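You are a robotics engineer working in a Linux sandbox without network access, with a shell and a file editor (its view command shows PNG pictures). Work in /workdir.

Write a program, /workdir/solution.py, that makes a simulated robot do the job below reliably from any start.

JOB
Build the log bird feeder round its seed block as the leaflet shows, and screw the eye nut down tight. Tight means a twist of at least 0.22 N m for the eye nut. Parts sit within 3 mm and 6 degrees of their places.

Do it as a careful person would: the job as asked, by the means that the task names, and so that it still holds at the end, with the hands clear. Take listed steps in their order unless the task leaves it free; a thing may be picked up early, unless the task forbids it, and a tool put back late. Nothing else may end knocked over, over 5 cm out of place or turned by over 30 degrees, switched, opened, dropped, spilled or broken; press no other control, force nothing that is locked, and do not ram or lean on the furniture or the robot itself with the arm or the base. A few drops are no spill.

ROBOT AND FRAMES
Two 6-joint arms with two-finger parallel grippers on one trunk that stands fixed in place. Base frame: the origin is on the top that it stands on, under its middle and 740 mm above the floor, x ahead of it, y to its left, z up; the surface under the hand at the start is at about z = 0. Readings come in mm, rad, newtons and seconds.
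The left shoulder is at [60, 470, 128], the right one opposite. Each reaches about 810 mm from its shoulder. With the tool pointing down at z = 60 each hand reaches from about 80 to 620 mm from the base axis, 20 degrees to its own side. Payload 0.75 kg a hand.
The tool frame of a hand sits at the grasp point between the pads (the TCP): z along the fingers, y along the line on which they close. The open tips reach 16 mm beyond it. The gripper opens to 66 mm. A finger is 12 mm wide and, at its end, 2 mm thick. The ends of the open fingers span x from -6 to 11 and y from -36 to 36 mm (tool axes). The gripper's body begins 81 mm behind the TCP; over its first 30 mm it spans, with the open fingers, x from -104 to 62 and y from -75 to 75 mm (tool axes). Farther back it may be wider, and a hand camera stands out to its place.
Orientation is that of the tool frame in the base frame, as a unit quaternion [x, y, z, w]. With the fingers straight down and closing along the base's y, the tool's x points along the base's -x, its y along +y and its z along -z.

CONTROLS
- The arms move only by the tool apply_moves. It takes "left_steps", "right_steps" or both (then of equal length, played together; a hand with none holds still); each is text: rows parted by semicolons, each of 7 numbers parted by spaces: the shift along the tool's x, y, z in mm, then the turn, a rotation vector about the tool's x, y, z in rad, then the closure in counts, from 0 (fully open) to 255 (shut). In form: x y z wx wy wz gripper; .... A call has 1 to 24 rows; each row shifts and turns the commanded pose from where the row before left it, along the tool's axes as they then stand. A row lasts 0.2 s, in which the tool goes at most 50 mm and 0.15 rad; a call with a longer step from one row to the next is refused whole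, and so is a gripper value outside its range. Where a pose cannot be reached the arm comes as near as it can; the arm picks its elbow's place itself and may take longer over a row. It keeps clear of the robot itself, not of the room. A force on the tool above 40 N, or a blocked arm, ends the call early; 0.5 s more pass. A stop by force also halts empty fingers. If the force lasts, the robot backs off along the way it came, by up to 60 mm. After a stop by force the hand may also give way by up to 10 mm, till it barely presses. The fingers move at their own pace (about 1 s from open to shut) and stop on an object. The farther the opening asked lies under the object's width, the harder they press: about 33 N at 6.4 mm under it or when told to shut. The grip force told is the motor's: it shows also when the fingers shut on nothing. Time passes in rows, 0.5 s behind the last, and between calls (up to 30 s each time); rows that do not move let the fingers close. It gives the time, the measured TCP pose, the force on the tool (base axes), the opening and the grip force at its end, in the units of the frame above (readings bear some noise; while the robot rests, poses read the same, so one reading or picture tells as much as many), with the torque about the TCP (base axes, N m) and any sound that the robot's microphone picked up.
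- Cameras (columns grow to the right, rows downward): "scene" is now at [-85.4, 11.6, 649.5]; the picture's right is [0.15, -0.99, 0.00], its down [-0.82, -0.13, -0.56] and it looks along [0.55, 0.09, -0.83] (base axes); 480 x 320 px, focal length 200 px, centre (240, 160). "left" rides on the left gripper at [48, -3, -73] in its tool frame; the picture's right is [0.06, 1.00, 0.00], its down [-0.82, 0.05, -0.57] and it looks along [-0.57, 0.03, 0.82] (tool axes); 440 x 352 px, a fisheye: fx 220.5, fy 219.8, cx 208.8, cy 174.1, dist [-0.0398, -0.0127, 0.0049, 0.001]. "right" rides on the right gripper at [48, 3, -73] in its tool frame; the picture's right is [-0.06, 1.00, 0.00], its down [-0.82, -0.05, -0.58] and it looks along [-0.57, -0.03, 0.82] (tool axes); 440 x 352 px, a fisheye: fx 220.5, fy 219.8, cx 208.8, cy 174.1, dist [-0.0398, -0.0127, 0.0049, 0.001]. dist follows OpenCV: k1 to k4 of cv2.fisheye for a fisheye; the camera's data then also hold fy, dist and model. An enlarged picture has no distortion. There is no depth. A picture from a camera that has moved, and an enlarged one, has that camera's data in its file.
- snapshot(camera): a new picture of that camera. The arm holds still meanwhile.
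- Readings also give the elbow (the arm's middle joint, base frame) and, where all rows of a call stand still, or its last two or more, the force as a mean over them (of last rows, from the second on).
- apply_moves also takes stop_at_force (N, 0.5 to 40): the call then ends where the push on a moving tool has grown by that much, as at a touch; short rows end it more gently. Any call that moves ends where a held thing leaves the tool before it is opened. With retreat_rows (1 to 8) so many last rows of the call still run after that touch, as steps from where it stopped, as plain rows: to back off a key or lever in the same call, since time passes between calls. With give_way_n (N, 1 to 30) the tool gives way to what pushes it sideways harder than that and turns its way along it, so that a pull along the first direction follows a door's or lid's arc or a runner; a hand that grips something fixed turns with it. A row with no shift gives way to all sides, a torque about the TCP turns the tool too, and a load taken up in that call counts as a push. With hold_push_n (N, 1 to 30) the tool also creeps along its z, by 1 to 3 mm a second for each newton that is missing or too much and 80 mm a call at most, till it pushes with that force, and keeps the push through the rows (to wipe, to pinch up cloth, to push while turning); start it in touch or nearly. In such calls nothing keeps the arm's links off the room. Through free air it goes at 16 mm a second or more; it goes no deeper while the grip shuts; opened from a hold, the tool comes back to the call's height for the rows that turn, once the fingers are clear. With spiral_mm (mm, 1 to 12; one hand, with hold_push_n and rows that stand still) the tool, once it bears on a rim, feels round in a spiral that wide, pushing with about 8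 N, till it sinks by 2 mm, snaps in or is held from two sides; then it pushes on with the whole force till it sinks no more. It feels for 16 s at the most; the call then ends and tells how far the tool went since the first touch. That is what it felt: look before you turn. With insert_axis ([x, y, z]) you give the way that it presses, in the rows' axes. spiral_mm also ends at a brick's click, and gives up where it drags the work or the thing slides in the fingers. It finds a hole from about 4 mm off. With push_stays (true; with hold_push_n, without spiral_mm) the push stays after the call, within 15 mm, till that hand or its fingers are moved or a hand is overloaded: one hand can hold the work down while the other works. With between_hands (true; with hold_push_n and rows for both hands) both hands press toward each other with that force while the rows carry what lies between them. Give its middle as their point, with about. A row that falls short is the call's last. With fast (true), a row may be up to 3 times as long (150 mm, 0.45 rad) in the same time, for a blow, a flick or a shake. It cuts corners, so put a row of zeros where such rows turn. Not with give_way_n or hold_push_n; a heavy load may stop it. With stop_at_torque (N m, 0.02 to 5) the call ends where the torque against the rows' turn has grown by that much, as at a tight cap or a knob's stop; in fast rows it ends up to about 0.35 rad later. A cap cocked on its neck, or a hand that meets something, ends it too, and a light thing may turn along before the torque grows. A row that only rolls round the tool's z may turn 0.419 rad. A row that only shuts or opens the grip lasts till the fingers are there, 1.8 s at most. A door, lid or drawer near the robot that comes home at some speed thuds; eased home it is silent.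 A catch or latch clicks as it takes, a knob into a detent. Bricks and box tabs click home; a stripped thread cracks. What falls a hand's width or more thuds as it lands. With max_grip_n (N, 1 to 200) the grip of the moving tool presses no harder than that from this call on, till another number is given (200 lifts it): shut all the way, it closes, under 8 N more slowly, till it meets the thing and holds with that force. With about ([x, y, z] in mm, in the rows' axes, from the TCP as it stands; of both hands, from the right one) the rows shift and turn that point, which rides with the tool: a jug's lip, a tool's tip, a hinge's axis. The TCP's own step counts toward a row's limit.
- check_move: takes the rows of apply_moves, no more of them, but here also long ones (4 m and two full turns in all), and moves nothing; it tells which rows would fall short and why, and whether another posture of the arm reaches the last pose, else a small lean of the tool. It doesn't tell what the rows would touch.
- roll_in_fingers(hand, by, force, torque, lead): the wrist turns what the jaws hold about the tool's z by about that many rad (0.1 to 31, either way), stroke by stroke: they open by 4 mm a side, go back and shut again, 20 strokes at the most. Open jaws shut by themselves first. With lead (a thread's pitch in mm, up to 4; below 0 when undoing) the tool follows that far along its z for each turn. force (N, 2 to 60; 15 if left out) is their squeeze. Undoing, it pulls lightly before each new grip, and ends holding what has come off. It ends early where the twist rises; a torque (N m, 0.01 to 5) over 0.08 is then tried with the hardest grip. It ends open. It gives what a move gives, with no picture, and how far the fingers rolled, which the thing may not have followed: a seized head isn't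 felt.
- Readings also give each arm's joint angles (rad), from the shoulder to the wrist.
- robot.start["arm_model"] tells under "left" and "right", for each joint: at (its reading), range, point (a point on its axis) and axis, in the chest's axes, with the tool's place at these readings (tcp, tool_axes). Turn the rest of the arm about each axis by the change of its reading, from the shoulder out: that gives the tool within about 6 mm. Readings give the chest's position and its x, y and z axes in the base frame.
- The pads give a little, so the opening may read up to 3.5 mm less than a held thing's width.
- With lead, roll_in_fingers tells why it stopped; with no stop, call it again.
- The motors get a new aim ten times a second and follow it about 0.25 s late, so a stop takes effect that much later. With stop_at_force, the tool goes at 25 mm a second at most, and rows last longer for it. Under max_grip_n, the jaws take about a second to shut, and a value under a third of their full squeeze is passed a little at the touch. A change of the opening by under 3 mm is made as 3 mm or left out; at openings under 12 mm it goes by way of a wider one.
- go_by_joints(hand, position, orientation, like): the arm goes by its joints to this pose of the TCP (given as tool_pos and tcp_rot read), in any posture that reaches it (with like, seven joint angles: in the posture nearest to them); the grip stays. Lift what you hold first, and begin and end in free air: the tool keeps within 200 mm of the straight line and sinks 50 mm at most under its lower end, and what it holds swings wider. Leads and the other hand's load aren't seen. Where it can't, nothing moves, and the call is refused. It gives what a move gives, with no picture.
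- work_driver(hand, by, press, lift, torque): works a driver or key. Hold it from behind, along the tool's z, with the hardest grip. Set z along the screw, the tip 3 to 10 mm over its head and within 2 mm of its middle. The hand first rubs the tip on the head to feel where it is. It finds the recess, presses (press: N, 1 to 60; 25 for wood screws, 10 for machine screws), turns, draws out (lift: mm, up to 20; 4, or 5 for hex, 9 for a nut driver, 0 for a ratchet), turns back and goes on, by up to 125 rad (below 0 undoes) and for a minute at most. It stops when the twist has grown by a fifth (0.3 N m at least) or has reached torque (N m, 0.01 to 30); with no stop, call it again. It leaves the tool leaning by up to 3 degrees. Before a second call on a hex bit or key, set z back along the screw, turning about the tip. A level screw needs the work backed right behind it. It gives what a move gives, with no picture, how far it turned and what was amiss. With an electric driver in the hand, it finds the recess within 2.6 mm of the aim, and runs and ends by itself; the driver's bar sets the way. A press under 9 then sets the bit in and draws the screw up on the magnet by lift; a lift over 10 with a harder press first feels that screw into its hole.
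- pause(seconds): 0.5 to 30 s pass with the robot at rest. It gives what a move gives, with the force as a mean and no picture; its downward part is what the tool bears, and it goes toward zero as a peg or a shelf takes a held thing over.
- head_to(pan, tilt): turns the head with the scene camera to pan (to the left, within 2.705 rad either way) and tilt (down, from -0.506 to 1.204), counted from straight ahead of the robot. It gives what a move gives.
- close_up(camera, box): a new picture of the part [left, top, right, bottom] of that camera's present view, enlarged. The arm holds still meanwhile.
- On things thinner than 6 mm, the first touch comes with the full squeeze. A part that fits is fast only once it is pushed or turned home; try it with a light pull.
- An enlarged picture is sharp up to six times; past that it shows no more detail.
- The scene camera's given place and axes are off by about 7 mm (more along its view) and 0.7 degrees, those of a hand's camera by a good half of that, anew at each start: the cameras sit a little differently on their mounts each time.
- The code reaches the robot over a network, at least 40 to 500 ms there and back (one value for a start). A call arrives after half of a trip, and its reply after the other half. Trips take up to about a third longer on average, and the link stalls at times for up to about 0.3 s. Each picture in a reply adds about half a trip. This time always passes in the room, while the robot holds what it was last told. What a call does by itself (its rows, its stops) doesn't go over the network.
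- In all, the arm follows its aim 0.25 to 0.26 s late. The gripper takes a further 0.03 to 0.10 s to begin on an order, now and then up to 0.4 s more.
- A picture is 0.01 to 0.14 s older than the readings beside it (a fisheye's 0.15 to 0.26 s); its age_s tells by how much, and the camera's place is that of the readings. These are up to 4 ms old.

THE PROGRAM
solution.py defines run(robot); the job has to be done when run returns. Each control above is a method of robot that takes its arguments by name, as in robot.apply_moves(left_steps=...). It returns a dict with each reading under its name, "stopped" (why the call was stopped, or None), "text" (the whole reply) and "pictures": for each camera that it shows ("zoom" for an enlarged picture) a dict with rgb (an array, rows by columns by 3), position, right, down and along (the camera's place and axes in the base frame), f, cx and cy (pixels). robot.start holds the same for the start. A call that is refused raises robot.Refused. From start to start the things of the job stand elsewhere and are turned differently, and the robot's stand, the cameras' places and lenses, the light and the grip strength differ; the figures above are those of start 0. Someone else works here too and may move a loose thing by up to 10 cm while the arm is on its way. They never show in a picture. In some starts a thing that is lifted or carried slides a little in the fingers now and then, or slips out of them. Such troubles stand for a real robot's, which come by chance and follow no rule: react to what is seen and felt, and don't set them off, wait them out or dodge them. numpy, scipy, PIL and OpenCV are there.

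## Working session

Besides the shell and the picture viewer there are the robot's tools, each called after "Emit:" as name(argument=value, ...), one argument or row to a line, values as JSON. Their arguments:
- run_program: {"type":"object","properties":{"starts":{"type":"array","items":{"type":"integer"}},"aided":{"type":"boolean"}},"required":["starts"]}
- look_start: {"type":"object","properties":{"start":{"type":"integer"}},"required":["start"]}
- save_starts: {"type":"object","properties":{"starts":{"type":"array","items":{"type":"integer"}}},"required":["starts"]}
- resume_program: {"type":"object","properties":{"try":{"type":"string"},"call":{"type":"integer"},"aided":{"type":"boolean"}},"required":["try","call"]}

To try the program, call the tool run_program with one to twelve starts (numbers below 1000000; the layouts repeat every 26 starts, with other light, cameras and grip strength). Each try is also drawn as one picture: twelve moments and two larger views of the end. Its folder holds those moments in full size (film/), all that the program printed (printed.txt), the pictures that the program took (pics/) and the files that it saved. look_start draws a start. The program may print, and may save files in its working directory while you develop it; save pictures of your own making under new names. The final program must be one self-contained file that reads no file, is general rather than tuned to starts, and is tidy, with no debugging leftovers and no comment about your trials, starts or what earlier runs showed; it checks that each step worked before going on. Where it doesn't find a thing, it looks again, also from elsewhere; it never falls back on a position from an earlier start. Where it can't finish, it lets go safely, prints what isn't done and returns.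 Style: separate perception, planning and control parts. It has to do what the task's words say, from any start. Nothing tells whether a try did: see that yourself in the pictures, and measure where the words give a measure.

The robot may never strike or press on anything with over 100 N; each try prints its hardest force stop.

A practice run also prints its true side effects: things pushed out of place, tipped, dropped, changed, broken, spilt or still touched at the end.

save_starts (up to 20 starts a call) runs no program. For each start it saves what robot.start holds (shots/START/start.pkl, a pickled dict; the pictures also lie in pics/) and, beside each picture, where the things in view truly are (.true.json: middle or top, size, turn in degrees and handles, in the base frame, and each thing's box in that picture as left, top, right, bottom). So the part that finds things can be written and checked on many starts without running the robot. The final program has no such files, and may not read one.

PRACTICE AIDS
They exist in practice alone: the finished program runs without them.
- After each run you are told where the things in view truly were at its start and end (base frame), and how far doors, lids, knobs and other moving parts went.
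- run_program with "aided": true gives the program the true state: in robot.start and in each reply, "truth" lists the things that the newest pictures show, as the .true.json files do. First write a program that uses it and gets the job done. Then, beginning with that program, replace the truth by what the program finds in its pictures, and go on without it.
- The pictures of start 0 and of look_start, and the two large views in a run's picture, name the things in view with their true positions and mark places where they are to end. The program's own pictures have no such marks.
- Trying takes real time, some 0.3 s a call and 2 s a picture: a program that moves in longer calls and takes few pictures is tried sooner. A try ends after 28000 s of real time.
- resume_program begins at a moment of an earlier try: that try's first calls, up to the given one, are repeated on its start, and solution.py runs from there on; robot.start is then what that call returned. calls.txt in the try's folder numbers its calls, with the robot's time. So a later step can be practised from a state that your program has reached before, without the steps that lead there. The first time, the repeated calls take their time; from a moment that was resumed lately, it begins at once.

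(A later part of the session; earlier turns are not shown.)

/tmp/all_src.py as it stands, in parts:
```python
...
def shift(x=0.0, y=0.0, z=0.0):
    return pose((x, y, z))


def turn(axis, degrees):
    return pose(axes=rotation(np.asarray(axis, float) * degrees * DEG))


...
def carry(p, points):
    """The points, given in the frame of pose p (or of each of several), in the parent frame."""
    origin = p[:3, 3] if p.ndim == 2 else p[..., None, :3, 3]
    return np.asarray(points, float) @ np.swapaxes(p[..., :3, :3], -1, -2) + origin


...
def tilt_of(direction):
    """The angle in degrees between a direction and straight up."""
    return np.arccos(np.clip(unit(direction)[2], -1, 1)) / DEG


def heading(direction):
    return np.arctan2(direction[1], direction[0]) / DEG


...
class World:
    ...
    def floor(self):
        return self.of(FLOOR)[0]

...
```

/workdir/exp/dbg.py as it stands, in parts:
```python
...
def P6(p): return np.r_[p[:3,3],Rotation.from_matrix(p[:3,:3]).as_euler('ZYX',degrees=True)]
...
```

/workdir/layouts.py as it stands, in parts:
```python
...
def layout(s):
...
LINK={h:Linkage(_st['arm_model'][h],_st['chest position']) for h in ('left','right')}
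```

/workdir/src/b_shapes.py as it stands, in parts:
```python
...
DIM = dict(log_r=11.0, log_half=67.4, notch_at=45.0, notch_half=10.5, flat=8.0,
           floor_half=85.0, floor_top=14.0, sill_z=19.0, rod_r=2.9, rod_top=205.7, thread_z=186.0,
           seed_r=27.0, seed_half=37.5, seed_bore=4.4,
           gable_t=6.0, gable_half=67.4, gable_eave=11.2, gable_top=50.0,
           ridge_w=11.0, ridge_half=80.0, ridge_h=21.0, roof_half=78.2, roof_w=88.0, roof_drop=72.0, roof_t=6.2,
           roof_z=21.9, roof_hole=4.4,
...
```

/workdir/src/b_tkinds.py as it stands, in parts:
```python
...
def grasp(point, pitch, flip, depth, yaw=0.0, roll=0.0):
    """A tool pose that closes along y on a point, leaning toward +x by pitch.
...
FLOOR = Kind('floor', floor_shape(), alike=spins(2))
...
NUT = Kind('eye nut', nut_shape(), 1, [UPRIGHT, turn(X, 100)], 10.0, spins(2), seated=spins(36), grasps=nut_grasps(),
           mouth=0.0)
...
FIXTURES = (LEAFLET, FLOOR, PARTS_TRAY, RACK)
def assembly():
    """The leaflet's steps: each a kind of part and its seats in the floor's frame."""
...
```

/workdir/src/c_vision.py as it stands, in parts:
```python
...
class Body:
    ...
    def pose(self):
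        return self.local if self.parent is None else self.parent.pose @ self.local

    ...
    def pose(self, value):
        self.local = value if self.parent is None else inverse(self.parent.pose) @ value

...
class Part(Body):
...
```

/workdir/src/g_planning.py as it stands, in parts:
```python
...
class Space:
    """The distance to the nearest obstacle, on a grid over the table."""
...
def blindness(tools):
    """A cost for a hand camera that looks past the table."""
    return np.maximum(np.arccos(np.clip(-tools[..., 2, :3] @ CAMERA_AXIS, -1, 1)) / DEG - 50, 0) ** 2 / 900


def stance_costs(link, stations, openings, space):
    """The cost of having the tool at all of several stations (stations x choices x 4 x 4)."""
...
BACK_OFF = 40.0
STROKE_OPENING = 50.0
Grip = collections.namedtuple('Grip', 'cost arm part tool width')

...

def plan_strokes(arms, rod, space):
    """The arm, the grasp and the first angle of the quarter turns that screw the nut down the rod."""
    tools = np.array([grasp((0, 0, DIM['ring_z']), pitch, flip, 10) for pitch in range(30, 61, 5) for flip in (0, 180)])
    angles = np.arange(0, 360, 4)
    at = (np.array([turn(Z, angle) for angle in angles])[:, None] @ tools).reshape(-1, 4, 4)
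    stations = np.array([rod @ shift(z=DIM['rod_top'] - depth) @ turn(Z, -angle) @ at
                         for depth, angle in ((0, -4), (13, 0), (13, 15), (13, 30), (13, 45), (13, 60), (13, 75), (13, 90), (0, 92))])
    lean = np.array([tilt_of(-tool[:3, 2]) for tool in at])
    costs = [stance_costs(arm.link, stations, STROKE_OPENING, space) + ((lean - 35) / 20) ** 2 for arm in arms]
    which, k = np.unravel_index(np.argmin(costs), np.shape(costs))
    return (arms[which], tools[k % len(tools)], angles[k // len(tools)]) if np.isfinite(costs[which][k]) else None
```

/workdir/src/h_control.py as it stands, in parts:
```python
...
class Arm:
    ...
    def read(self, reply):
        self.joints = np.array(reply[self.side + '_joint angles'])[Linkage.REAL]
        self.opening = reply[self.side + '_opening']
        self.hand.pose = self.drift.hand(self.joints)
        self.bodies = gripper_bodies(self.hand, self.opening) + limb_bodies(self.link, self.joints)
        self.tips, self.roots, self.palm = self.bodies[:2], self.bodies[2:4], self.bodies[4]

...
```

```bash
cd /workdir && cat src/h_control.py src/i_looks.py; cat exp/dbg.py exp/e12.py exp/e13.py build.py
```

```text
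# ======================================================================================
# Control: the arms
# ======================================================================================

class Trouble(Exception):
    """A step has not worked out."""


class Slip(Trouble):
    """The held part has left the fingers."""


class Drift:
    """Where the hand truly is for given joint readings, as learnt from looks.

    The state is an offset for each joint, a shift and a turn of the arm's foot, and a twist
    of the hand that holds only near the posture of the last look.
    """

    NEAR = np.diag([1.5] * 3 + [0.006] * 3) ** 2

    def __init__(self, plain):
        self.plain, self.link = plain, copy.copy(plain)
        self.state, self.last = np.zeros(18), np.zeros(6)
        self.covariance = np.diag([0.03] * 6 + [7.0] * 3 + [0.012] * 3 + [0.0] * 6) ** 2
        self.covariance[12:, 12:] = self.NEAR

    def _kept(self, joints):
        return np.exp(-np.linalg.norm((joints - self.last) * (2, 2, 2, 1, 1, 0.5)) ** 2)

    def hand(self, joints):
        return nudge(self.link.tool(joints), self._kept(joints) * self.state[12:])

    def posture(self, hand):
        near = self._kept(self.link.postures(hand)[0]) * self.state[12:]
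        return self.link.postures(nudge(hand, -near))[0]

    def _foresee(self, joints):
        """The hand's twist for each of the state's numbers, and the state's covariance, in this posture."""
        foot = np.eye(6)
        foot[:3, 3:] = np.cross(np.eye(3), self.link.tool(joints)[:3, 3] - self.link.shoulder).T
        keep = np.concatenate([np.ones(12), np.full(6, min(self._kept(joints), 0.95))])
        covariance = self.covariance * np.outer(keep, keep)
        covariance[12:, 12:] += (1 - keep[-1] ** 2) * self.NEAR
        return np.hstack([self.link.jacobian(joints), foot, np.eye(6)]), covariance

    def doubt(self, joints):
        """The covariance of the hand's pose."""
        basis, covariance = self._foresee(joints)
        return basis @ covariance @ basis.T

    def learn(self, joints, hand, doubt):
        """Take in a look that has put the hand at this pose, and has left this doubt."""
        basis, covariance = self._foresee(joints)
        before = basis @ covariance @ basis.T
        gain = covariance @ basis.T @ np.linalg.inv(before)
        error = offset(hand, self.hand(joints))
        self.state[12:] *= self._kept(joints)
        self.state += gain @ error
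        self.covariance, self.last = covariance - gain @ (before - doubt) @ gain.T, joints
        self.link.zero = self.state[:6].copy()
        self.link.shoulder, self.link.lean = self.plain.shoulder + self.state[6:9], rotation(self.state[9:12])
        self.state[12:] = offset(hand, self.link.tool(joints))


class Play:
    """How far each joint's command must lead it: by its sag, and by its friction in the way that it goes."""

    SCATTER = np.array([1.6, 2.2, 2.8, 3.3, 3.0, 3.3]) / 1000
    LEAST_MOVE = np.array([0.9, 0.9, 1.0, 2.4, 1.8, 3.5]) / 1000

    def __init__(self):
        self.state = np.array([[0, -12, -2, 0, -3, 0], [2.5, 14, 6, 2.5, 2.5, 3]]).T / 1000
        self.covariance = np.array([np.diag([0.012, 0.4 * friction]) ** 2 for friction in self.state[:, 1]])
        self.way = np.zeros(6)

    @property
    def sag(self):
        return self.state[:, 0]

    def loosen(self, change):
        """Allow for a change of the load that the joints bear."""
        self.covariance[:, 0, 0] += (change * np.array([0.15, 1, 1, 0.8, 0.6, 0.4])) ** 2

    def commands(self, start, postures):
        """Commands for these postures. A joint that need not move is left in the middle of its play."""
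        self.way, commands = np.zeros(6), []
        for posture in postures:
            moves = np.abs(posture - start) > self.LEAST_MOVE
            self.way, start = np.where(moves, np.sign(posture - start), self.way), np.where(moves, posture, start)
            commands.append(start + self.sag + self.way * self.state[:, 1])
        return np.array(commands)

    def learn(self, start, goal, end):
        """Take in where the joints have come to rest after a move through free air."""
        self.loosen(0.0007 + 0.012 * min(np.abs(goal - start).max(), 1.0))
        error = goal - end + 0.002 * self.way * (np.abs(end - start) < 0.0005)
        for k in np.flatnonzero((self.way != 0) | (np.abs(error) > 0.005)):
            basis = np.array([1, self.way[k] or -np.sign(error[k])])
            spread = self.covariance[k] @ basis
            gain = spread / (basis @ spread + self.SCATTER[k] ** 2)
            self.state[k] += gain * (error[k] + (self.way[k] - basis[1]) * self.state[k, 1])
            self.covariance[k] += np.diag([0, 0.0002 ** 2]) - np.outer(gain, spread)


class Arm:
    """One arm: the bodies that stand for it, and its moves. Poses are true ones, not readings."""

    def __init__(self, rig, side):
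        self.rig, self.side = rig, side
        start = rig.robot.start
        self.plain = Linkage(start['arm_model'][side], start['chest position'])
        self.drift = Drift(self.plain)
        self.link = self.drift.link
        self.hand = Body(np.eye(4))
        self.held, self.width, self.closure = None, 0.0, 0
        self.play = Play()
        self.read(start)
        self.aim, self.aim_known = self.plain.tool(self.joints), False
        reading = pose(start[side + '_tool_pos'], Rotation.from_quat(start[side + '_tcp_rot']).as_matrix())
        self.camera = Camera(inverse(reading) @ given_pose(start['pictures'][side]), self.hand)

    def read(self, reply):
        self.joints = np.array(reply[self.side + '_joint angles'])[Linkage.REAL]
        self.opening = reply[self.side + '_opening']
        self.hand.pose = self.drift.hand(self.joints)
        self.bodies = gripper_bodies(self.hand, self.opening) + limb_bodies(self.link, self.joints)
        self.tips, self.roots, self.palm = self.bodies[:2], self.bodies[2:4], self.bodies[4]

    def bodies_at(self, hand, opening):
        return gripper_bodies(Body(hand), opening) + limb_bodies(self.link, self.drift.posture(hand))

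    def _rows(self, aims):
        """Rows that take the commanded pose through these poses, split where a step is too long."""
        rows = []
        for aim in aims:
            distance, angle = apart(aim, self.aim)
            count = int(max(distance / 48, angle / 8.3)) + 1
            start, twist = self.aim, offset(aim, self.aim)
            for k in range(1, count + 1):
                target = nudge(start, twist * k / count)
                step, self.aim = inverse(self.aim) @ target, target
                rows.append(' '.join(f'{value:.5f}' for value in [*step[:3, 3], *rotvec(step)]) + f' {self.closure}')
        return rows

    def send(self, aims, **options):
        """Play the rows for these commanded poses; the last reply tells whether they were stopped."""
        rows = self._rows(aims)
        for first in range(0, len(rows), 24):
            reply = self.rig.call('apply_moves', **{self.side + '_steps': ';'.join(rows[first:first + 24])}, **options)
            if reply['stopped']:
                self.lose_aim()
                break
        return reply

    def lose_aim(self):
        self.aim, self.aim_known = self.plain.tool(self.joints + self.play.sag), False

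    def renew_aim(self, aim=None):
        """In free air, make the commanded pose known again: where the hand is, or at a new aim."""
        aim = self.plain.tool(self.joints + self.play.sag) if aim is None else aim
        self.rig.call('go_by_joints', hand=self.side, position=aim[:3, 3].tolist(),
                      orientation=Rotation.from_matrix(aim[:3, :3]).as_quat().tolist())
        self.aim, self.aim_known = aim, True

    def _paced(self, postures, pace):
        """Postures for the rows of a move along these, at up to pace mm a row, gentle at both ends."""
        places = carry(self.plain.tool(postures), [(0, 0, 0), (0, 0, -200), (150, 0, 0)])
        steps = np.maximum(np.linalg.norm(np.diff(places, axis=0), axis=2).max(axis=1),
                           200 * np.abs(np.diff(postures, axis=0)).max(axis=1))
        along = np.concatenate([[0], np.cumsum(steps + 1e-6)])
        count = int(along[-1] / pace + min(along[-1] / 8, 2.5)) + 1
        speeds = np.minimum(np.minimum(np.arange(count), np.arange(count)[::-1]) + 1, 3)
        at = along[-1] * np.cumsum(speeds) / speeds.sum()
        return np.column_stack([np.interp(at, along, column) for column in postures.T])

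    def follow(self, postures, pace=30.0, free=True, **options):
        """Move through these postures. In free air, learn from where the joints come to rest."""
        start, goal = self.joints, postures[-1]
        aims = self.plain.tool(self.play.commands(start, self._paced(np.vstack([start, postures]), pace)))
        reply = self.send([*aims, aims[-1]], **options)
        if reply['stopped'] and 'left the tool' in reply['stopped']:
            raise Slip(f'a part has slipped from the {self.side} hand')
        if reply['stopped'] and not options:
            raise Trouble(f"the {self.side} arm was stopped: {reply['stopped']}")
        if free and np.abs(goal - self.joints).max() > 0.07:
            self.lose_aim()
            raise Trouble(f'the {self.side} arm has fallen short')
        if free:
            self.play.learn(start, goal, self.joints)
        return reply

    def trace(self, poses, pace=15.0, **options):
        """Move the hand through these poses."""
        return self.follow(np.array([self.drift.posture(p) for p in poses]), pace, **options)

    def glide(self, goal, pace=15.0, within=None, **options):
        """Move the hand straight to a pose, and then correct it till it is within so many mm."""
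        reply = self.trace(line(self.hand.pose, goal)[1:], pace, **options)
        if within:
            self.settle(goal, within)
        return reply

    def settle(self, goal, within, marks=((0, 0, 0), (0, 0, -40), (0, 40, 0))):
        """Correct the hand till some points of it are within so many mm across, and twice that in height."""
        for attempt in range(10):
            error = (carry(goal, marks) - carry(self.hand.pose, marks)) * (1, 1, 0.5)
            if np.linalg.norm(error, axis=1).max() < within * (1 + attempt / 10):
                return
            self.trace([goal])

    def travel(self, goal, space, pace=None):
        """Take the hand to a pose by a free path."""
        if not self.aim_known:
            self.renew_aim()
        load = self.held and carry(self.held.local, self.held.kind.dots)
        corners = Path(self.link, self.joints, self.drift.posture(goal), self.opening, space, load).find()
        if corners is None:
            raise Trouble(f'no free path for the {self.side} arm')
        self.follow(np.vstack([np.linspace(a, b, 20)[1:] for a, b in zip(corners, corners[1:])]), pace or (25.0 if self.held else 35.0))

    def spread(self, opening):
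        """Set the fingers so far apart."""
        self.closure = int(round(255 * (1 - np.clip(opening / FULL_OPENING, 0, 1))))
        self.send([self.aim] * 2)

    def squeeze(self, force):
        self.closure = 255
        self.send([self.aim] * 3, max_grip_n=force)


class Rig:
    """The robot with its two arms, whose bodies follow every reply."""

    def __init__(self, robot):
        self.robot = robot
        self.arms = [Arm(self, 'left'), Arm(self, 'right')]

    def call(self, control, **arguments):
        try:
            reply = getattr(self.robot, control)(**arguments)
        except self.robot.Refused as refusal:
            raise Trouble(f'{control} was refused: {refusal}') from refusal
        for arm in self.arms:
            if arm.side + '_joint angles' in reply:
                arm.read(reply)
        return reply

    def other(self, arm):
        return self.arms[arm is self.arms[0]]

    def bodies(self):
        return [body for arm in self.arms for body in arm.bodies]
# ======================================================================================
# Perception: looking through the robot's cameras
# ======================================================================================

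class Eyes:
    """Takes pictures, and brings the world and the hands into line with them."""

    def __init__(self, rig, world):
        self.rig, self.world = rig, world
        self.head = self.wide = None

    def _picture(self, camera, box=None):
        if box is None:
            return self.rig.call('snapshot', camera=camera)['pictures'][camera]
        return self.rig.call('close_up', camera=camera, box=[int(edge) for edge in box])['pictures']['zoom']

    def _close_view(self, name, whole, centre, radius):
        """An enlarged view of a ball of space, from the camera that took the whole view."""
        middle = whole.project(centre)
        half = max(radius * whole.focal[0] / np.linalg.norm(centre - whole.position), 27)
        half = np.minimum(np.array([1.5 if name == 'scene' else 1, 1]) * int(half), whole.size // 2)
        middle = np.clip(middle, half, whole.size - half).round()
        return View(self._picture(name, [*(middle - half), *(middle + half)]), whole.parent)

    def _panorama(self):
        """Six enlarged pictures of the table, joined into one."""
        tile = np.array([3, 2]) * min(int(self.wide.focal[0] / 5), 53)
        top = self.wide.project(np.array([760.0, 0, 70]))[1]
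        corner = np.clip([self.wide.size[0] / 2 - 1.5 * tile[0], top], 0, self.wide.size - tile * (3, 2)).astype(int)
        rows = [[self._picture('scene', [*(corner + tile * (i, j)), *(corner + tile * (i + 1, j + 1))])
                 for i in range(3)] for j in range(2)]
        return dict(rows[0][0], rgb=np.vstack([np.hstack([picture['rgb'] for picture in row]) for row in rows]))

    def blockers(self, view):
        """All that may hide something from a view."""
        own = [arm.palm for arm in self.rig.arms if view.rides_on(arm.hand)]
        return [self.world.table, *self.world.parts, *(body for body in self.rig.bodies() if body not in own)]

    def calibrate_hand(self, arm):
        """Find where the hand's camera sits, from the fingertips at several openings."""
        arm.camera.balance(self._picture(arm.side))
        sights = []
        for opening in (25.0, 45.0, FULL_OPENING):
            arm.spread(opening)
            view = View(self._picture(arm.side, (100, 80, 320, 300)), arm.camera)
            sights.append((view, arm.tips, arm.roots))
        Fit(sights, {arm.camera: information(4.0, 0.4)}).run((16, 12, 8, 5, 3, 2, 1, 1))

    def first_survey(self):
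        """Set up the head camera by the things that stand on the table, and find all parts."""
        world = self.world
        self.rig.call('head_to', pan=0.0, tilt=0.9)
        picture = self._picture('scene')
        self.head = Camera(given_pose(picture))
        self.head.balance(picture)
        self.wide = View(picture, self.head)
        view = View(self._panorama(), self.head)
        world.table = find_table(self.wide)
        for bar in (0.7, 0.6, 0.5):
            world.discover(view, (RACK, FLOOR), self.rig.bodies(), bar)
        if not world.parts:
            raise Trouble('the feeder floor is not in sight')
        ahead = self.head.pose[:3, 2]
        along = shift(*(ahead * np.mean([part.position[2] for part in world.parts]) / -ahead[2]))
        for body in (self.head, *world.parts):
            body.pose = along @ body.pose
        self._settle(view, world.parts, information(12.0, 0.7))
        world.table = find_table(self.wide)
        for bar in (0.75, 0.6, 0.4):
            world.discover(self.wide, (LEAFLET,), self.rig.bodies(), bar)
        for leaflet in world.of(LEAFLET):
            lower(leaflet, self.head.position, [])
        self._discover(view, self.rig.bodies(), information(5.0, 0.5))

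    def _settle(self, view, parts, head_belief=None):
        """Put these parts down on what bears them, and fit them (and perhaps the head camera) to a view."""
        for part in sorted(parts, key=lambda part: part.kind not in FIXTURES):
            lower(part, view.position, self.world.of(FLOOR, RACK, PARTS_TRAY))
        free = {part: rest_belief(part.kind) for part in parts}
        if head_belief is not None:
            free[self.head] = head_belief
        Fit([(view, parts, self.blockers(view))], free).run((4.0, 2.0, 1.5))

    def _discover(self, view, blockers, head_belief=None):
        known = [] if head_belief is not None else list(self.world.parts)
        for bar in (0.72, 0.66, 0.6, 0.52):
            self.world.discover(view, KINDS[1:], blockers, bar)
        found = [part for part in self.world.parts if part not in known and part.kind is not LEAFLET]
        if found:
            self._settle(view, found, head_belief)

    def survey(self):
        """Forget the parts that are no longer where they were, and find them anew."""
        world = self.world
        view = View(self._panorama(), self.head)
        parts = world.loose()
        fit = Fit([(view, [*parts, *world.feeder()], self.blockers(view))],
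                  {part: rest_belief(part.kind, slip=3.0, swing=3.0) for part in (*parts, world.floor)}).run((3.0, 1.5))
        gone = [part for part in parts if fit.support(part)[0] < 0.5]
        world.parts = [part for part in world.parts if part not in gone]
        self._discover(view, self.rig.bodies())

    def _sight(self, view):
        """The parts that lie in a view, with all that may hide them."""
        parts = [part for part in self.world.parts if part.kind is not LEAFLET
                 and view.shows(view.project(carry(part.pose, part.kind.dots))).any()]
        return view, parts, self.blockers(view)

    def look(self, arm, target=None, close=None, helper=None, head=None, held_belief=None):
        """Fit the hand, what it holds, the feeder and the target to new pictures.

        close and head are balls (centre, radius) to enlarge in the hand's and the head's camera;
        helper is the other arm, whose camera then looks too.
        """
        arms = [arm, helper] if helper else [arm]
        views = {each: [View(self._picture(each.side), each.camera)] for each in arms}
        for each in arms if close else ():
            views[each].append(self._close_view(each.side, views[each][0], *close))
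        sights = [self._sight(view) for each in arms for view in views[each]]
        if head:
            sights.append(self._sight(self._close_view('scene', self.wide, *head)))
        seen = list(dict.fromkeys(part for _, parts, _ in sights for part in parts))
        free = {each.hand: np.linalg.inv(each.drift.doubt(each.joints)) for each in arms}
        others = [part for part in self.world.loose() if part in seen and part is not target]
        free.update({part: information(2.0, 2.0) for part in others})
        free[self.world.floor] = information((2.0, 2.0, 0.1), (0.1, 0.1, 0.7))
        if target:
            free[target] = information(2.0, 3.0) if target.parent else rest_belief(target.kind, slip=4.0, swing=4.0)
        if head:
            free[self.head] = information(2.5, 0.2)
        for each in self.rig.arms:
            if each.held in seen:
                free[each.held] = held_belief if held_belief is not None else information((1.5, 0.5, 1.5), (1.5, 3.0, 1.5), each.hand.pose)
        for each in arms:
            doubt = np.sqrt(np.diag(each.drift.doubt(each.joints))[3:].sum()) / DEG
            if doubt > 1.5:
                resting = [part for part in seen if not part.rides_on(each.hand)]
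                wrist = carry(each.hand.pose, -150 * Z)
                swing_into_place(views[each][:1], each.hand, wrist, resting, self.blockers(views[each][0]), min(2.5 * doubt, 7.0))
        fit = Fit(sights, free).run((8.0, 4.0, 2.0, 1.2))
        fit.share = fit.support(*seen)[0]
        fit.shares = {part: fit.support(part) for part in seen}
        fit.undo(others + [self.head] * bool(head))
        if fit.share < 0.4:
            fit.undo(free)
            raise Trouble(f'the {arm.side} camera does not show things where they should be')
        for each in arms:
            each.drift.learn(each.joints, each.hand.pose, fit.covariance_of(each.hand))
        return fit
import pickle,time,traceback
np.set_printoptions(precision=1,suppress=True,linewidth=220)
def P6(p): return np.r_[p[:3,3],Rotation.from_matrix(p[:3,:3]).as_euler('ZYX',degrees=True)]
def overlay(view,bodies,blockers=(),S=2):
    im=cv2.resize(view.rgb[:,:,::-1].clip(0,255).astype(np.uint8),None,fx=S,fy=S,interpolation=cv2.INTER_CUBIC)
    tr=Trace(view,list(bodies),[*bodies,*[b for b in blockers if b not in bodies]])
    if len(tr.local):
        tr.scan(3);e,m=tr.match(tr.points(),1.2)
        for p,a,s,mm in zip(tr.pixels,tr.across,tr.span,m):
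            t=a[::-1]*(1,-1)*s*0.25
            cv2.line(im,tuple((((p-t+.5)*S-.5)*16).astype(int)),tuple((((p+t+.5)*S-.5)*16).astype(int)),(255,255,0) if mm>0.4 else (255,0,255),1,cv2.LINE_AA,4)
    return im
DBG=dict(n=0,calls=0,t=0,t0=time.time())
_look=Eyes.look
def look(self,arm,*a,**k):
    DBG['n']+=1;n=DBG['n'];_run=Fit.run;last=[]
    def run(f,s):
        _run(f,s)
        if not last:
            for i,(v,B,bl) in enumerate(f.sights):
                if B: cv2.imwrite(f'L{n:03d}_{i}.jpg',overlay(v,B+(arm.tips if v.parent is arm.camera else []),bl,1.5),[cv2.IMWRITE_JPEG_QUALITY,88])
        last.append(f);return f
    Fit.run=run;before=arm.drift.hand(arm.joints);held=arm.held and arm.held.local;fl=self.world.floor.pose
    try: fit=_look(self,arm,*a,**k)
    finally:
        Fit.run=_run
        tg=a[0] if a else arm.held;f=last[0] if last else None
        print(f"  L{n} c{DBG['calls']} {arm.side[0]} share %.2f"%getattr(f,'share',0),'%.2f'%f.shares[tg][0] if hasattr(f,'shares') and tg in f.shares else '','hand',offset(arm.hand.pose,before)*[1,1,1,57,57,57],
              *(['held',offset(arm.held.local,held)*[1,1,1,57,57,57]] if held is not None else []),'floor',(offset(self.world.floor.pose,fl)*[1,1,1,57,57,57])[[0,1,5]])
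    return fit
Eyes.look=look
_call=Rig.call
def call(self,c,**k):
    r=_call(self,c,**k);DBG['calls']+=1;DBG['t']=r.get('t',DBG['t']);DBG['last']=r
    if r['stopped'] or any(w in r['text'].lower() for w in ('sound','short','thud','click','crack')): print('  !!',DBG['calls'],c,r['stopped'],'|',' / '.join(l for l in r['text'].split('\n') if not l.startswith(('left_','right_','t:','chest','head p')))[:300])
    return r
Rig.call=call
_squeeze=Arm.squeeze
def squeeze(self,f):
    _squeeze(self,f);print('  grip',self.side,self.opening,DBG['last'][self.side+'_finger_force'])
Arm.squeeze=squeeze
def show(B):
    print(' | '.join(p.kind.name[:4]+str(P6(p.pose).round(0).astype(int).tolist()).replace(', ',',') for p in B.world.parts))
_send=Arm.send;JL=[]
def send(self,aims,**k):
    q0=self.joints;r=_send(self,aims,**k)
    JL.append((self.side,q0,self.plain.postures(np.array(aims))[0],self.joints,DBG['calls'],self.held is not None));pickle.dump(JL,open('joints.pkl','wb'));return r
Arm.send=send
_follow=Arm.follow;FL={}
def follow(self,p,*a,**k):
    try: return _follow(self,p,*a,**k)
    finally: FL[DBG['calls']]=p[-1];pickle.dump(FL,open('goals.pkl','wb'))
Arm.follow=follow
import io,zlib,base64
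def _names():
    d={}
    for k,v in list(globals().items()):
        if isinstance(v,(type,Kind,Shape)) and getattr(v,'__module__',__name__)==__name__: d[k]=v
        if isinstance(v,Kind): d[k+'.shape']=v.shape
    for s in (-1,1): d[f'TIPS{s}']=TIPS[s];d[f'ROOTS{s}']=ROOTS[s]
    return d
def checkpoint(B,extra=None):
    ids={id(v):k for k,v in _names().items()};ids[id(B.rig.robot)]='robot'
    for b in [*B.world.parts,*B.rig.bodies()]:
        if b.stamp is not None: ids[id(b.stamp)]='none'
    for a in ('rgb','smooth','colour'):
        if getattr(B.eyes.wide,a) is not None: ids[id(getattr(B.eyes.wide,a))]='none'
    class P(pickle.Pickler):
        def persistent_id(s,o): return ids.get(id(o))
    f=io.BytesIO();P(f).dump((B,extra,{k:DBG[k] for k in ('n','calls','t')}));open('cp_%d.bin'%DBG['calls'],'wb').write(zlib.compress(f.getvalue()))
    print('CP',DBG['calls'],'t',round(DBG['t']),'real',round(time.time()-DBG['t0']))
def restore(robot,blob=None):
    names=_names();names['robot']=robot;names['none']=None
    class U(pickle.Unpickler):
        def persistent_load(s,k): return names[k]
    B,extra,d=U(io.BytesIO(zlib.decompress(blob or base64.b64decode(CHECKPOINT)))).load();DBG.update(d)
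    return B,extra
def truth(B,cam='left'):
    r=B.rig.call('snapshot',camera='scene');T={t['name']:t for t in r.get('truth',[])}
    return T
def run(robot):
    B,todo=restore(robot);w=B.world
    try:
        nut,floor=w.of(NUT)[0],w.floor
        arm,tool,first=plan_strokes(B.rig.arms,floor.pose,Space([p for p in B.obstacles() if p is not nut]))
        first=266
        hand=lambda a:floor.pose@shift(z=nut.local[2,3])@turn(Z,a)@tool
        def see():
            _look(B.eyes,arm,nut,close=(nut.position+20*Z,45.));print('   seen',P6(nut.local))
            nut.local=shift(z=nut.local[2,3])@turn(Z,heading(nut.local[:3,0]))
        arm.spread(STROKE_OPENING)
        B.approach(arm,hand(first)@shift(z=-BACK_OFF));see()
        at=first
        for k in range(34):
            ang=heading(nut.local[:3,0]);start=first+8-(first+8-ang)%90
            rim=abs(wrapped(start-ang,180))>45
            if k==0: arm.glide(hand(start))
            else: arm.trace([hand(a) for a in np.linspace(at,start,31)[1:]],pace=40)
            if k%4==3: see();checkpoint(B,(tool,first))
            arm.settle(hand(start),1.5)
            _squeeze(arm,25 if rim else 10);o0=arm.opening;at=first-90
            try: r=arm.trace([hand(a) for a in np.linspace(start,at,31)[1:]],pace=30,free=False)
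            except Slip: r=DBG['last']
            o1=arm.opening;tq=r['left_torque'];e=offset(arm.hand.pose,hand(at))*[1,1,1,57,57,57]
            nut.local=shift(z=nut.local[2,3]-0.25)@turn(Z,ang-(start-at))
            arm.spread(STROKE_OPENING)
            T=truth(B);t=T.get('eye nut',{});f=T.get('feeder floor',{})
            print('S',k,DBG['calls'],round(start),o0,o1,tq,e,t.get('foot_top_z'),t.get('yaw'),f.get('centre'),f.get('yaw'))
            if r['stopped']:
                arm.glide(arm.hand.pose@shift(z=-40),free=False);arm.renew_aim();nut.local=shift(z=nut.local[2,3])@turn(Z,t['yaw']-heading(floor.pose[:3,0]));see();arm.glide(hand(at))
            if o0<10 and o1>o0+3: break
        checkpoint(B,(tool,first))
    except Exception: traceback.print_exc(file=__import__('sys').stdout)
def truth(B):
    r=B.rig.call('snapshot',camera='scene');T={t['name']:t for t in r.get('truth',[])}
    return T
def run(robot):
    B,(tool,first)=restore(robot);w=B.world;arm=B.rig.arms[0]
    try:
        nut,floor=w.of(NUT)[0],w.floor
        hand=lambda a:pose(carry(floor.pose,nut.local[2,3]*Z))@turn(Z,a)@tool
        first=358;at=heading(nut.pose[:3,0])%180+180;at=at if at>300 else at+180
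        at=357;levels=[0.05,0.08,0.12,0.16,0.2,0.25,0.3,0.35]
        for k in range(14):
            ang=heading(nut.pose[:3,0]);start=first+12-(first+12-ang)%90
            arm.trace([hand(a) for a in np.linspace(at,start,31)[1:]],pace=40)
            arm.settle(hand(start),1.2)
            _squeeze(arm,200);o0=arm.opening;q0=DBG['last']['left_torque'];h0=arm.hand.pose;f0=heading(floor.pose[:3,0])
            r=arm.trace([hand(a) for a in np.linspace(start,first-92,31)[1:]],pace=22,free=False,stop_at_torque=levels[0])
            turned=offset(arm.hand.pose,h0)[5]/DEG;at=start+turned
            tq=[r['left_torque']]+[B.rig.call('pause',seconds=s)['left_torque'] for s in (2,4)]
            T=truth(B);t=T.get('eye nut',{});f=T.get('feeder floor',{})
            print(DBG['calls'],'lvl',levels[0],round(start),round(turned),o0,arm.opening,q0,tq,'rel',t['yaw']-f['yaw'],'floor',f.get('centre'),f.get('yaw'),r['stopped'])
            nut.pose=nudge(nut.pose,np.r_[0,0,0,0,0,turned*DEG])
            arm.spread(STROKE_OPENING)
            if r['stopped']:
                levels.pop(0);arm.renew_aim()
                if not levels: break
            p=floor.pose;dy=wrapped(f['yaw']-f0,180);np_=nut.pose;floor.pose=p@turn(Z,dy);nut.pose=np_
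            _look(B.eyes,arm,nut,close=(nut.position+20*Z,45.))
            nut.local=shift(z=nut.local[2,3])@turn(Z,heading(nut.local[:3,0]))
    except Exception: traceback.print_exc(file=__import__('sys').stdout)
"""build.py [test files | checkpoint.bin]: concatenate src (and test files that override run) into solution.py"""
import glob,sys,base64
src=''.join(open(f).read() for f in sorted(glob.glob('/workdir/src/*.py')))
for f in sys.argv[1:]: src+='\n\n'+(open(f).read() if f.endswith('.py') else 'CHECKPOINT=%r\n'%base64.b64encode(open(f,'rb').read()))
open('/workdir/solution.py','w').write(src.rstrip()+'\n')
compile(src,'solution.py','exec')
```

```bash
cd /workdir && cat dev.py layouts.py t21.py exp/e8.py exp/e11.py exp/fix.py; ls runs | tail -20; tail -5 runs/031_start1/printed.txt; ls runs/031_start1
```

```text
"""development loader: exec the src modules into one namespace"""
import glob,os,json,pickle,sys,time
_src=''.join(open(f).read() for f in sorted(glob.glob('/workdir/src/*.py')))
open('/tmp/all_src.py','w').write(_src)
exec(compile(_src,'/tmp/all_src.py','exec'))
np.set_printoptions(precision=2,suppress=True,linewidth=220)
def load_pic(path):
    d=json.load(open(path.replace('.png','.json')))
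    d={k:(np.array(v) if isinstance(v,list) else v) for k,v in d.items()}
    d['rgb']=cv2.imread(path)[:,:,::-1].copy()
    return d
def grid(ims,cols,out='/workdir/m.png'):
    h=max(i.shape[0] for i in ims);w=max(i.shape[1] for i in ims)
    M=np.zeros((h*((len(ims)+cols-1)//cols),w*cols,3),np.uint8)
    for k,i in enumerate(ims): M[k//cols*h:k//cols*h+i.shape[0],k%cols*w:k%cols*w+i.shape[1]]=i
    cv2.imwrite(out,M)
def overlay(view,bodies,blockers=(),S=2,crop=None):
    im=cv2.resize(view.rgb[:,:,::-1].clip(0,255).astype(np.uint8),None,fx=S,fy=S,interpolation=cv2.INTER_CUBIC)
    tr=Trace(view,list(bodies),[*bodies,*[b for b in blockers if b not in bodies]])
    if len(tr.local):
        tr.scan(3)
        e,m=tr.match(tr.points(),1.2)
        for p,a,s,mm in zip(tr.pixels,tr.across,tr.span,m):
            t=a[::-1]*(1,-1)*s*0.25
            c=(255,255,0) if mm>0.4 else (255,0,255)
            cv2.line(im,tuple((((p-t+.5)*S-.5)*16).astype(int)),tuple((((p+t+.5)*S-.5)*16).astype(int)),c,1,cv2.LINE_AA,4)
    if crop is not None: im=im[int(crop[1]*S):int(crop[3]*S),int(crop[0]*S):int(crop[2]*S)]
    return im
def P6(p): return np.r_[p[:3,3],Rotation.from_matrix(p[:3,:3]).as_euler('ZYX',degrees=True)]
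"""approximate true worlds of the 26 layouts, for offline planner tests"""
from dev import *
def truth(s):
    T={}
    for c in ['scene','left','right']:
        for t in json.load(open(f'/workdir/shots/{s}/pics/000_{c}.true.json'))['things']: T[(t['name'],tuple(t['centre']))]=t
    return list(T.values())
NAMED={'feeder floor':FLOOR,'notched log':LOG,'gable':GABLE,'seed block':SEED_BLOCK,'feeder roof':ROOF,'copper collar':COLLAR,'eye nut':NUT}
def from_truth(t):
    k=NAMED[t['name']];s=k.shape
    R=turn(Z,t['yaw']+(90 if k is ROOF else 0))@turn(X,0 if k is ROOF else t['tilt'])
    return Part(k,shift(*t['centre'])@R@shift(*(-(s.low+s.high)/2)))
def layout(s):
    B=[from_truth(t) for t in truth(s) if t['name'] in NAMED]
    logs=[b for b in B if b.kind is LOG and b.position[2]>20]
    c=(np.min([b.position for b in logs],0)+np.max([b.position for b in logs],0))/2;yaw=wrapped(heading(logs[0].pose[:3,0])-90,180)
    B.append(Part(RACK,shift(c[0],c[1])@turn(Z,yaw)))
    g=min([b for b in B if b.kind is GABLE],key=lambda b:b.position[1])
    B.append(Part(PARTS_TRAY,shift(*g.position[:2])@turn(Z,wrapped(heading(g.pose[:3,0]),180))@shift(45,132)))
    B.append(Part(LEAFLET,shift(285,0)))
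    return B
_st=pickle.load(open('/workdir/shots/1/start.pkl','rb'))
LINK={h:Linkage(_st['arm_model'][h],_st['chest position']) for h in ('left','right')}
"""offline: plan the whole build for layouts"""
from layouts import *
class FakeArm:
    def __init__(s,side): s.side=side;s.link=LINK[side]
    def bodies_at(s,hand,opening): return gripper_bodies(Body(hand),opening)+limb_bodies(s.link,s.link.postures(hand)[0])
arms=[FakeArm('left'),FakeArm('right')]
def d(t): return 'h%4.0f p%3.0f c%d'%(heading(t[:3,2]),tilt_of(-t[:3,2]),t[2,0]>0)
for s in map(int,sys.argv[1:]):
    B=layout(s);floor=[b for b in B if b.kind is FLOOR][0];done=[]
    tray=[b for b in B if b.kind is PARTS_TRAY][0]
    if not [b for b in B if b.kind is NUT]: B.append(Part(NUT,tray.pose@shift(88,60,10.7)@turn(Z,s*67)@NUT.rests[1]))
    print('layout',s,P6(floor.pose)[[0,1,3]])
    for kind,seats in assembly():
        t0=time.time()
        seats=list(seats)
        while seats:
            P=[Planner(arms,B,kind,floor.pose@seat) for seat in seats];k=int(np.argmax([p.hardness for p in P]));P=P[k];seat=seats.pop(k)
            parts=[b for b in B if b.kind is kind and b not in done]
            if not parts: print('   none',kind.name);continue
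            g=P.taking(parts)
            if g is None: print('   FAIL',kind.name,P.hardness);g=Grip(0,None,parts[0],0,0)
            else:
                c,place=P.seating(g.arm,g.tool[None],[g.width]);txt=''
                if c[0]>P.HAND_OVER+P.hardness:
                    P2=Planner(arms,[b for b in B if b is not g.part],kind,floor.pose@seat)
                    m=P2.meeting(g.arm,g.tool[None],np.array([g.width]),np.zeros(1))
                    if m and m[2].cost<c[0]:
                        c,place=P.seating(m[2].arm,m[2].tool[None],[m[2].width])
                        txt=f'HAND-OVER {m[1][:3,3].round()} {d(m[1]@g.tool)} | {d(m[1]@m[2].tool)} -> {d(place[0]@m[2].tool)}'
                print(f'   {kind.name[:6]:6} cost {g.cost:4.1f} seat {c[0]:4.1f} {g.arm.side[0]} {g.part.position.round()} {d(g.part.pose@g.tool)} ->',txt or d(place[0]@g.tool),'%.0fs'%(time.time()-t0),flush=True)
            g.part.pose=floor.pose@seat;done.append(g.part);t0=time.time()
    r=plan_strokes(arms,floor.pose,Space([b for b in B if b.kind is not NUT]))
    print('   strokes',r and (r[0].side,d(floor.pose@turn(Z,r[2])@r[1])))
def run(robot):
    if 'CHECKPOINT' in globals(): B,todo=restore(robot);todo=[(KINDS[k],s) for k,s in todo]
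    else: B=Builder(robot);todo=None
    try:
        if todo is None: B.begin();show(B);todo=assembly()
        while todo:
            kind,seats=todo[0]
            checkpoint(B,[(KINDS.index(k),s) for k,s in todo])
            seats.pop(B.bring(kind,seats))
            if not seats: todo.pop(0)
        checkpoint(B,[])
    except Exception: traceback.print_exc(file=__import__('sys').stdout)
    for a in B.rig.arms: print(a.side,a.play.state.T.ravel()*1000,a.drift.state[:12]*np.r_[[1000]*6,1,1,1,1000,1000,1000])
def run(robot):
    B,todo=restore(robot);fix_old(B)
    try:
        for kind,seats in assembly()[-2:]:
            if B.world.lacks(kind):
                for a in B.rig.arms: B.park(a)
                B.eyes.survey();show(B)
            B.bring(kind,seats);checkpoint(B)
    except Exception: traceback.print_exc(file=__import__('sys').stdout)
def fix_old(B):
    w=B.world
    for kind,seats in assembly():
        for p in w.of(kind):
            if p.parent is w.floor:
                d=[np.linalg.norm(s[:3,3]-p.local[:3,3]) for s in seats]
                if min(d)<5: p.local=p.local.copy();p.local[2,3]=seats[0][2,3]
    for t in w.of(PARTS_TRAY):
        if abs(heading(t.pose[:3,0]))>90: t.pose=t.pose@turn(Z,180)
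    for c in w.loose(COLLAR): c.pose=shift(*c.position[:2],10.7)
015_start28
016_start1
017_start1
018_start1
019_start1
020_start1
021_start1
021_start12
021_start21
021_start9
022_start12
023_start12
024_start12
025_start12
026_start1
027_start1
028_start1
029_start1
030_start1
031_start1
    try: return _follow(self,p,*a,**k)
                ~~~~~~~^^^^^^^^^^^^^^^
  File "solution.py", line 1677, in follow
    raise Trouble(f'the {self.side} arm has fallen short')
<run_path>.Trouble: the left arm has fallen short
calls.txt
film
film.png
goals.pkl
joints.pkl
pics
printed.txt
solution.py
```

```bash
cd /workdir && cat > t22.py <<'EOF'
"""heading coverage of face grips on the nut"""
from layouts import *
for s in range(26):
    B=layout(s);floor=[b for b in B if b.kind is FLOOR][0]
    obs=[b for b in B if b.kind in FIXTURES]+[Part(k,floor.pose@seat) for k,seats in assembly()[:-1] for seat in seats]
    sp=Space(obs);c=carry(floor.pose,197*Z)
    ang=np.arange(-180,180,3);txt=''
    for side in ('left','right'):
        best={}
        for pitch in range(30,81,5):
            for flip in (0,180):
                tool=grasp((0,0,26),pitch,flip,10)
                at=np.array([pose(c)@turn(Z,a)@tool for a in ang])
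                cost=stance_costs(LINK[side],np.array([at,shift(z=8)@at]),20.,sp)
                ok=cost<4
                # longest run
                run=0;b=(0,0)
                for i,o in enumerate(np.r_[ok,ok]):
                    run=run+1 if o else 0
                    if run>b[0]: b=(run,i)
                best[pitch,flip]=(b[0]*3-3,ang[b[1]%len(ang)],ang[(b[1]-b[0]+1)%len(ang)])
        k=max(best,key=lambda k:best[k][0]);k2=max([k for k in best if k[0]<=50],key=lambda k:best[k][0])
        txt+=f' | {side[0]} {k} span {best[k][0]} {best[k][1]}..{best[k][2]}  ({k2} {best[k2][0]})'
    print(s,P6(floor.pose)[[0,1,3]].round(),txt)
EOF
python3 t22.py
```

```text
0 [445.  30.  94.]  | l (60, 180) span 138 -162..60  ((50, 180) 132) | r (60, 180) span 111 -69..-180  ((50, 180) 99)
1 [447.  13.  99.]  | l (55, 180) span 129 -168..63  ((50, 180) 123) | r (60, 180) span 117 -66..177  ((50, 180) 108)
2 [447.  12.  88.]  | l (60, 180) span 129 -168..63  ((50, 180) 123) | r (60, 180) span 117 -66..177  ((50, 180) 108)
3 [423.  61.  89.]  | l (60, 180) span 162 -150..48  ((50, 180) 159) | r (60, 180) span 102 -69..-171  ((50, 180) 87)
4 [461.  55.  75.]  | l (50, 180) span 141 -156..63  ((50, 180) 141) | r (65, 180) span 96 -75..-171  ((50, 180) 72)
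5 [421.  46. -89.]  | l (55, 180) span 153 -156..51  ((45, 180) 150) | r (60, 180) span 111 -66..-177  ((50, 180) 99)
6 [453.  80.  83.]  | l (45, 180) span 156 -147..57  ((45, 180) 156) | r (65, 180) span 84 -78..-162  ((50, 180) 54)
7 [423. -44.  90.]  | l (60, 180) span 111 177..66  ((50, 180) 99) | r (55, 180) span 153 -51..156  ((50, 180) 150)
8 [490.  38.  90.]  | l (60, 180) span 126 -165..69  ((50, 180) 120) | r (65, 180) span 90 -81..-171  ((50, 180) 72)
9 [419. -54.  91.]  | l (60, 180) span 105 174..69  ((50, 180) 93) | r (60, 180) span 159 -48..153  ((50, 180) 156)
10 [412.  78.  88.]  | l (40, 180) span 168 -144..48  ((40, 180) 168) | r (65, 180) span 99 -69..-168  ((50, 180) 78)
11 [465.  16.  87.]  | l (60, 180) span 123 -171..66  ((45, 180) 114) | r (60, 180) span 108 -72..-180  ((50, 180) 96)
12 [469.   0.  91.]  | l (60, 180) span 117 -174..69  ((50, 180) 102) | r (60, 180) span 117 -69..174  ((50, 180) 102)
13 [488.  57.  93.]  | l (60, 180) span 138 -156..66  ((50, 180) 129) | r (65, 180) span 81 -84..-165  ((50, 180) 60)
14 [443.  60. 101.]  | l (55, 180) span 153 -153..54  ((45, 180) 147) | r (65, 180) span 99 -72..-171  ((50, 180) 78)
15 [483.   3. 101.]  | l (60, 180) span 108 -177..75  ((50, 180) 102) | r (60, 180) span 105 -75..-180  ((50, 180) 99)
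16 [411.  55.  87.]  | l (50, 180) span 162 -150..48  ((50, 180) 162) | r (60, 180) span 111 -66..-177  ((50, 180) 99)
17 [429.  61.  92.]  | l (60, 180) span 159 -150..51  ((45, 180) 153) | r (65, 180) span 102 -69..-171  ((50, 180) 84)
18 [464.  95.  91.]  | l (55, 180) span 162 -141..57  ((50, 180) 159) | r (65, 180) span 66 -87..-153  ((50, 180) 36)
19 [464. -44.  99.]  | l (65, 180) span 99 174..75  ((50, 180) 78) | r (55, 180) span 135 -63..162  ((50, 180) 132)
20 [479.  -2.  89.]  | l (60, 180) span 108 -177..75  ((50, 180) 99) | r (60, 180) span 111 -72..177  ((50, 180) 102)
21 [441.  14.   2.]  | l (60, 180) span 132 -168..60  ((50, 180) 123) | r (60, 180) span 120 -66..174  ((50, 180) 108)
22 [431.  57.   8.]  | l (55, 180) span 156 -153..51  ((50, 180) 153) | r (60, 180) span 99 -72..-171  ((50, 180) 87)
23 [478.  61.  90.]  | l (60, 180) span 141 -156..63  ((50, 180) 138) | r (65, 180) span 84 -81..-165  ((50, 180) 63)
24 [ 417.   31. -177.]  | l (55, 180) span 150 -159..51  ((50, 180) 147) | r (60, 180) span 120 -63..177  ((50, 180) 108)
25 [410.  53.  98.]  | l (55, 180) span 162 -150..48  ((50, 180) 159) | r (60, 180) span 111 -66..-177  ((50, 180) 99)
```

```bash
cd /workdir
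python3 - <<'EOF'
import re
s=open('src/g_planning.py').read()
i=s.index('def plan_strokes')
s=s[:i]+'''def plan_stroke(arms, nut, space):
    """A grip on the faces of the nut's ring, and the degrees by which it can turn the nut clockwise; or None."""
    tools = np.array([half @ grasp((0, 0, DIM['ring_z']), pitch, flip, 12)
                      for half in spins(2) for pitch in range(45, 71, 5) for flip in (0, 180)])
    angles = np.arange(0, 151, 6)
    at = (np.array([nut.pose @ turn(Z, -angle) for angle in angles])[:, None] @ tools).reshape(-1, 4, 4)
    costs = np.array([stance_costs(arm.link, np.array([at, at @ shift(z=-BACK_OFF)]), 22.0, space) + blindness(at) for arm in arms])
    costs = np.maximum.accumulate(costs.reshape(len(arms), len(angles), -1), axis=1)
    for limit in (1.0, 2.0, 3.0, 5.0, 8.0):
        merit = np.where(costs < limit, angles[:, None] - 10 * costs, -np.inf)
        which, end, k = np.unravel_index(np.argmax(merit), merit.shape)
        if angles[end] >= (36 if limit < 8 else 12):
            return Grip(costs[which, end, k], arms[which], nut, tools[k], 7.0), angles[end]
    return None
'''
s=s.replace("STROKE_OPENING = 50.0\n","")
open('src/g_planning.py','w').write(s)
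EOF
cat > t23.py <<'EOF'
from layouts import *
class A:
    def __init__(s,side): s.side=side;s.link=LINK[side]
arms=[A('left'),A('right')]
for s in map(int,sys.argv[1:]):
    B=layout(s);floor=[b for b in B if b.kind is FLOOR][0]
    obs=[b for b in B if b.kind in FIXTURES]+[Part(k,floor.pose@seat) for k,seats in assembly()[:-1] for seat in seats]
    sp=Space(obs);nut=Part(NUT,floor.pose@shift(z=199));txt='';t0=time.time()
    for k in range(6):
        r=plan_stroke(arms,nut,sp)
        if r is None: txt+=' NONE';break
        g,a=r;t=nut.pose@g.tool
        txt+=f' | {g.arm.side[0]} h{heading(-t[:3,2])%360:.0f} p{tilt_of(-t[:3,2]):.0f} c{int(t[2,0]>0)} {a} ({g.cost:.1f})'
        nut.pose=nut.pose@turn(Z,-a+6)
    print(s,txt,'%.1f'%((time.time()-t0)/6))
EOF
python3 t23.py 1 3 6 8 9 13 15 18 19 20 23
```

```text
1  | r h279 p55 c1 42 (0.3) | r h243 p45 c0 48 (1.0) | r h201 p65 c1 24 (0.0) | l h183 p55 c1 48 (0.5) | l h141 p45 c0 54 (1.0) | r h273 p55 c1 36 (0.3) 0.0
3  | r h269 p60 c1 78 (1.7) | l h197 p55 c1 60 (0.3) | l h143 p45 c0 72 (1.0) | r h257 p60 c1 66 (1.7) | l h197 p55 c1 60 (0.3) | l h143 p45 c0 72 (1.0) 0.1
6  | r h263 p60 c0 60 (2.3) | l h209 p65 c1 60 (0.5) | l h155 p45 c0 78 (1.0) | r h263 p60 c0 60 (2.3) | l h209 p65 c1 60 (0.5) | l h155 p45 c0 78 (1.0) 0.0
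8  | r h270 p60 c1 36 (0.7) | r h240 p55 c0 42 (2.0) | r h204 p65 c1 12 (0.0) NONE 0.0
9  | r h271 p45 c0 102 (1.0) | l h175 p60 c1 42 (0.2) | l h139 p45 c0 36 (1.0) | r h289 p45 c0 120 (1.0) | l h175 p60 c1 42 (0.2) | l h139 p45 c0 36 (1.0) 0.0
13  | r h273 p65 c1 36 (1.2) | r h243 p55 c0 36 (2.0) | r h213 p70 c1 18 (0.0) | l h201 p60 c1 60 (1.2) | l h147 p45 c0 54 (1.0) | l h99 p70 c1 30 (0.2) 0.0
15  | r h281 p60 c1 48 (0.6) | r h239 p45 c0 36 (1.0) | r h209 p65 c1 30 (0.0) | l h185 p65 c1 36 (0.0) | l h155 p45 c0 48 (1.0) | l h113 p70 c1 36 (0.0) 0.0
18  | l h91 p65 c1 24 (0.0) | r h253 p60 c0 42 (2.4) | r h217 p70 c1 12 (0.0) | l h211 p70 c1 60 (0.4) | l h157 p45 c0 78 (1.0) | r h265 p60 c0 54 (3.2) 0.0
19  | r h279 p55 c1 48 (0.6) | r h237 p45 c0 60 (1.0) | r h183 p60 c1 18 (0.0) | l h171 p60 c1 36 (0.2) | l h141 p55 c0 48 (1.8) | r h279 p55 c1 48 (0.6) 0.0
20  | r h269 p50 c0 84 (1.5) | r h191 p60 c1 12 (0.0) | l h185 p70 c1 36 (0.1) | l h155 p45 c0 48 (1.0) | l h113 p70 c1 36 (0.0) | r h263 p50 c0 78 (1.5) 0.0
23  | r h270 p65 c1 72 (1.9) NONE 0.0
```

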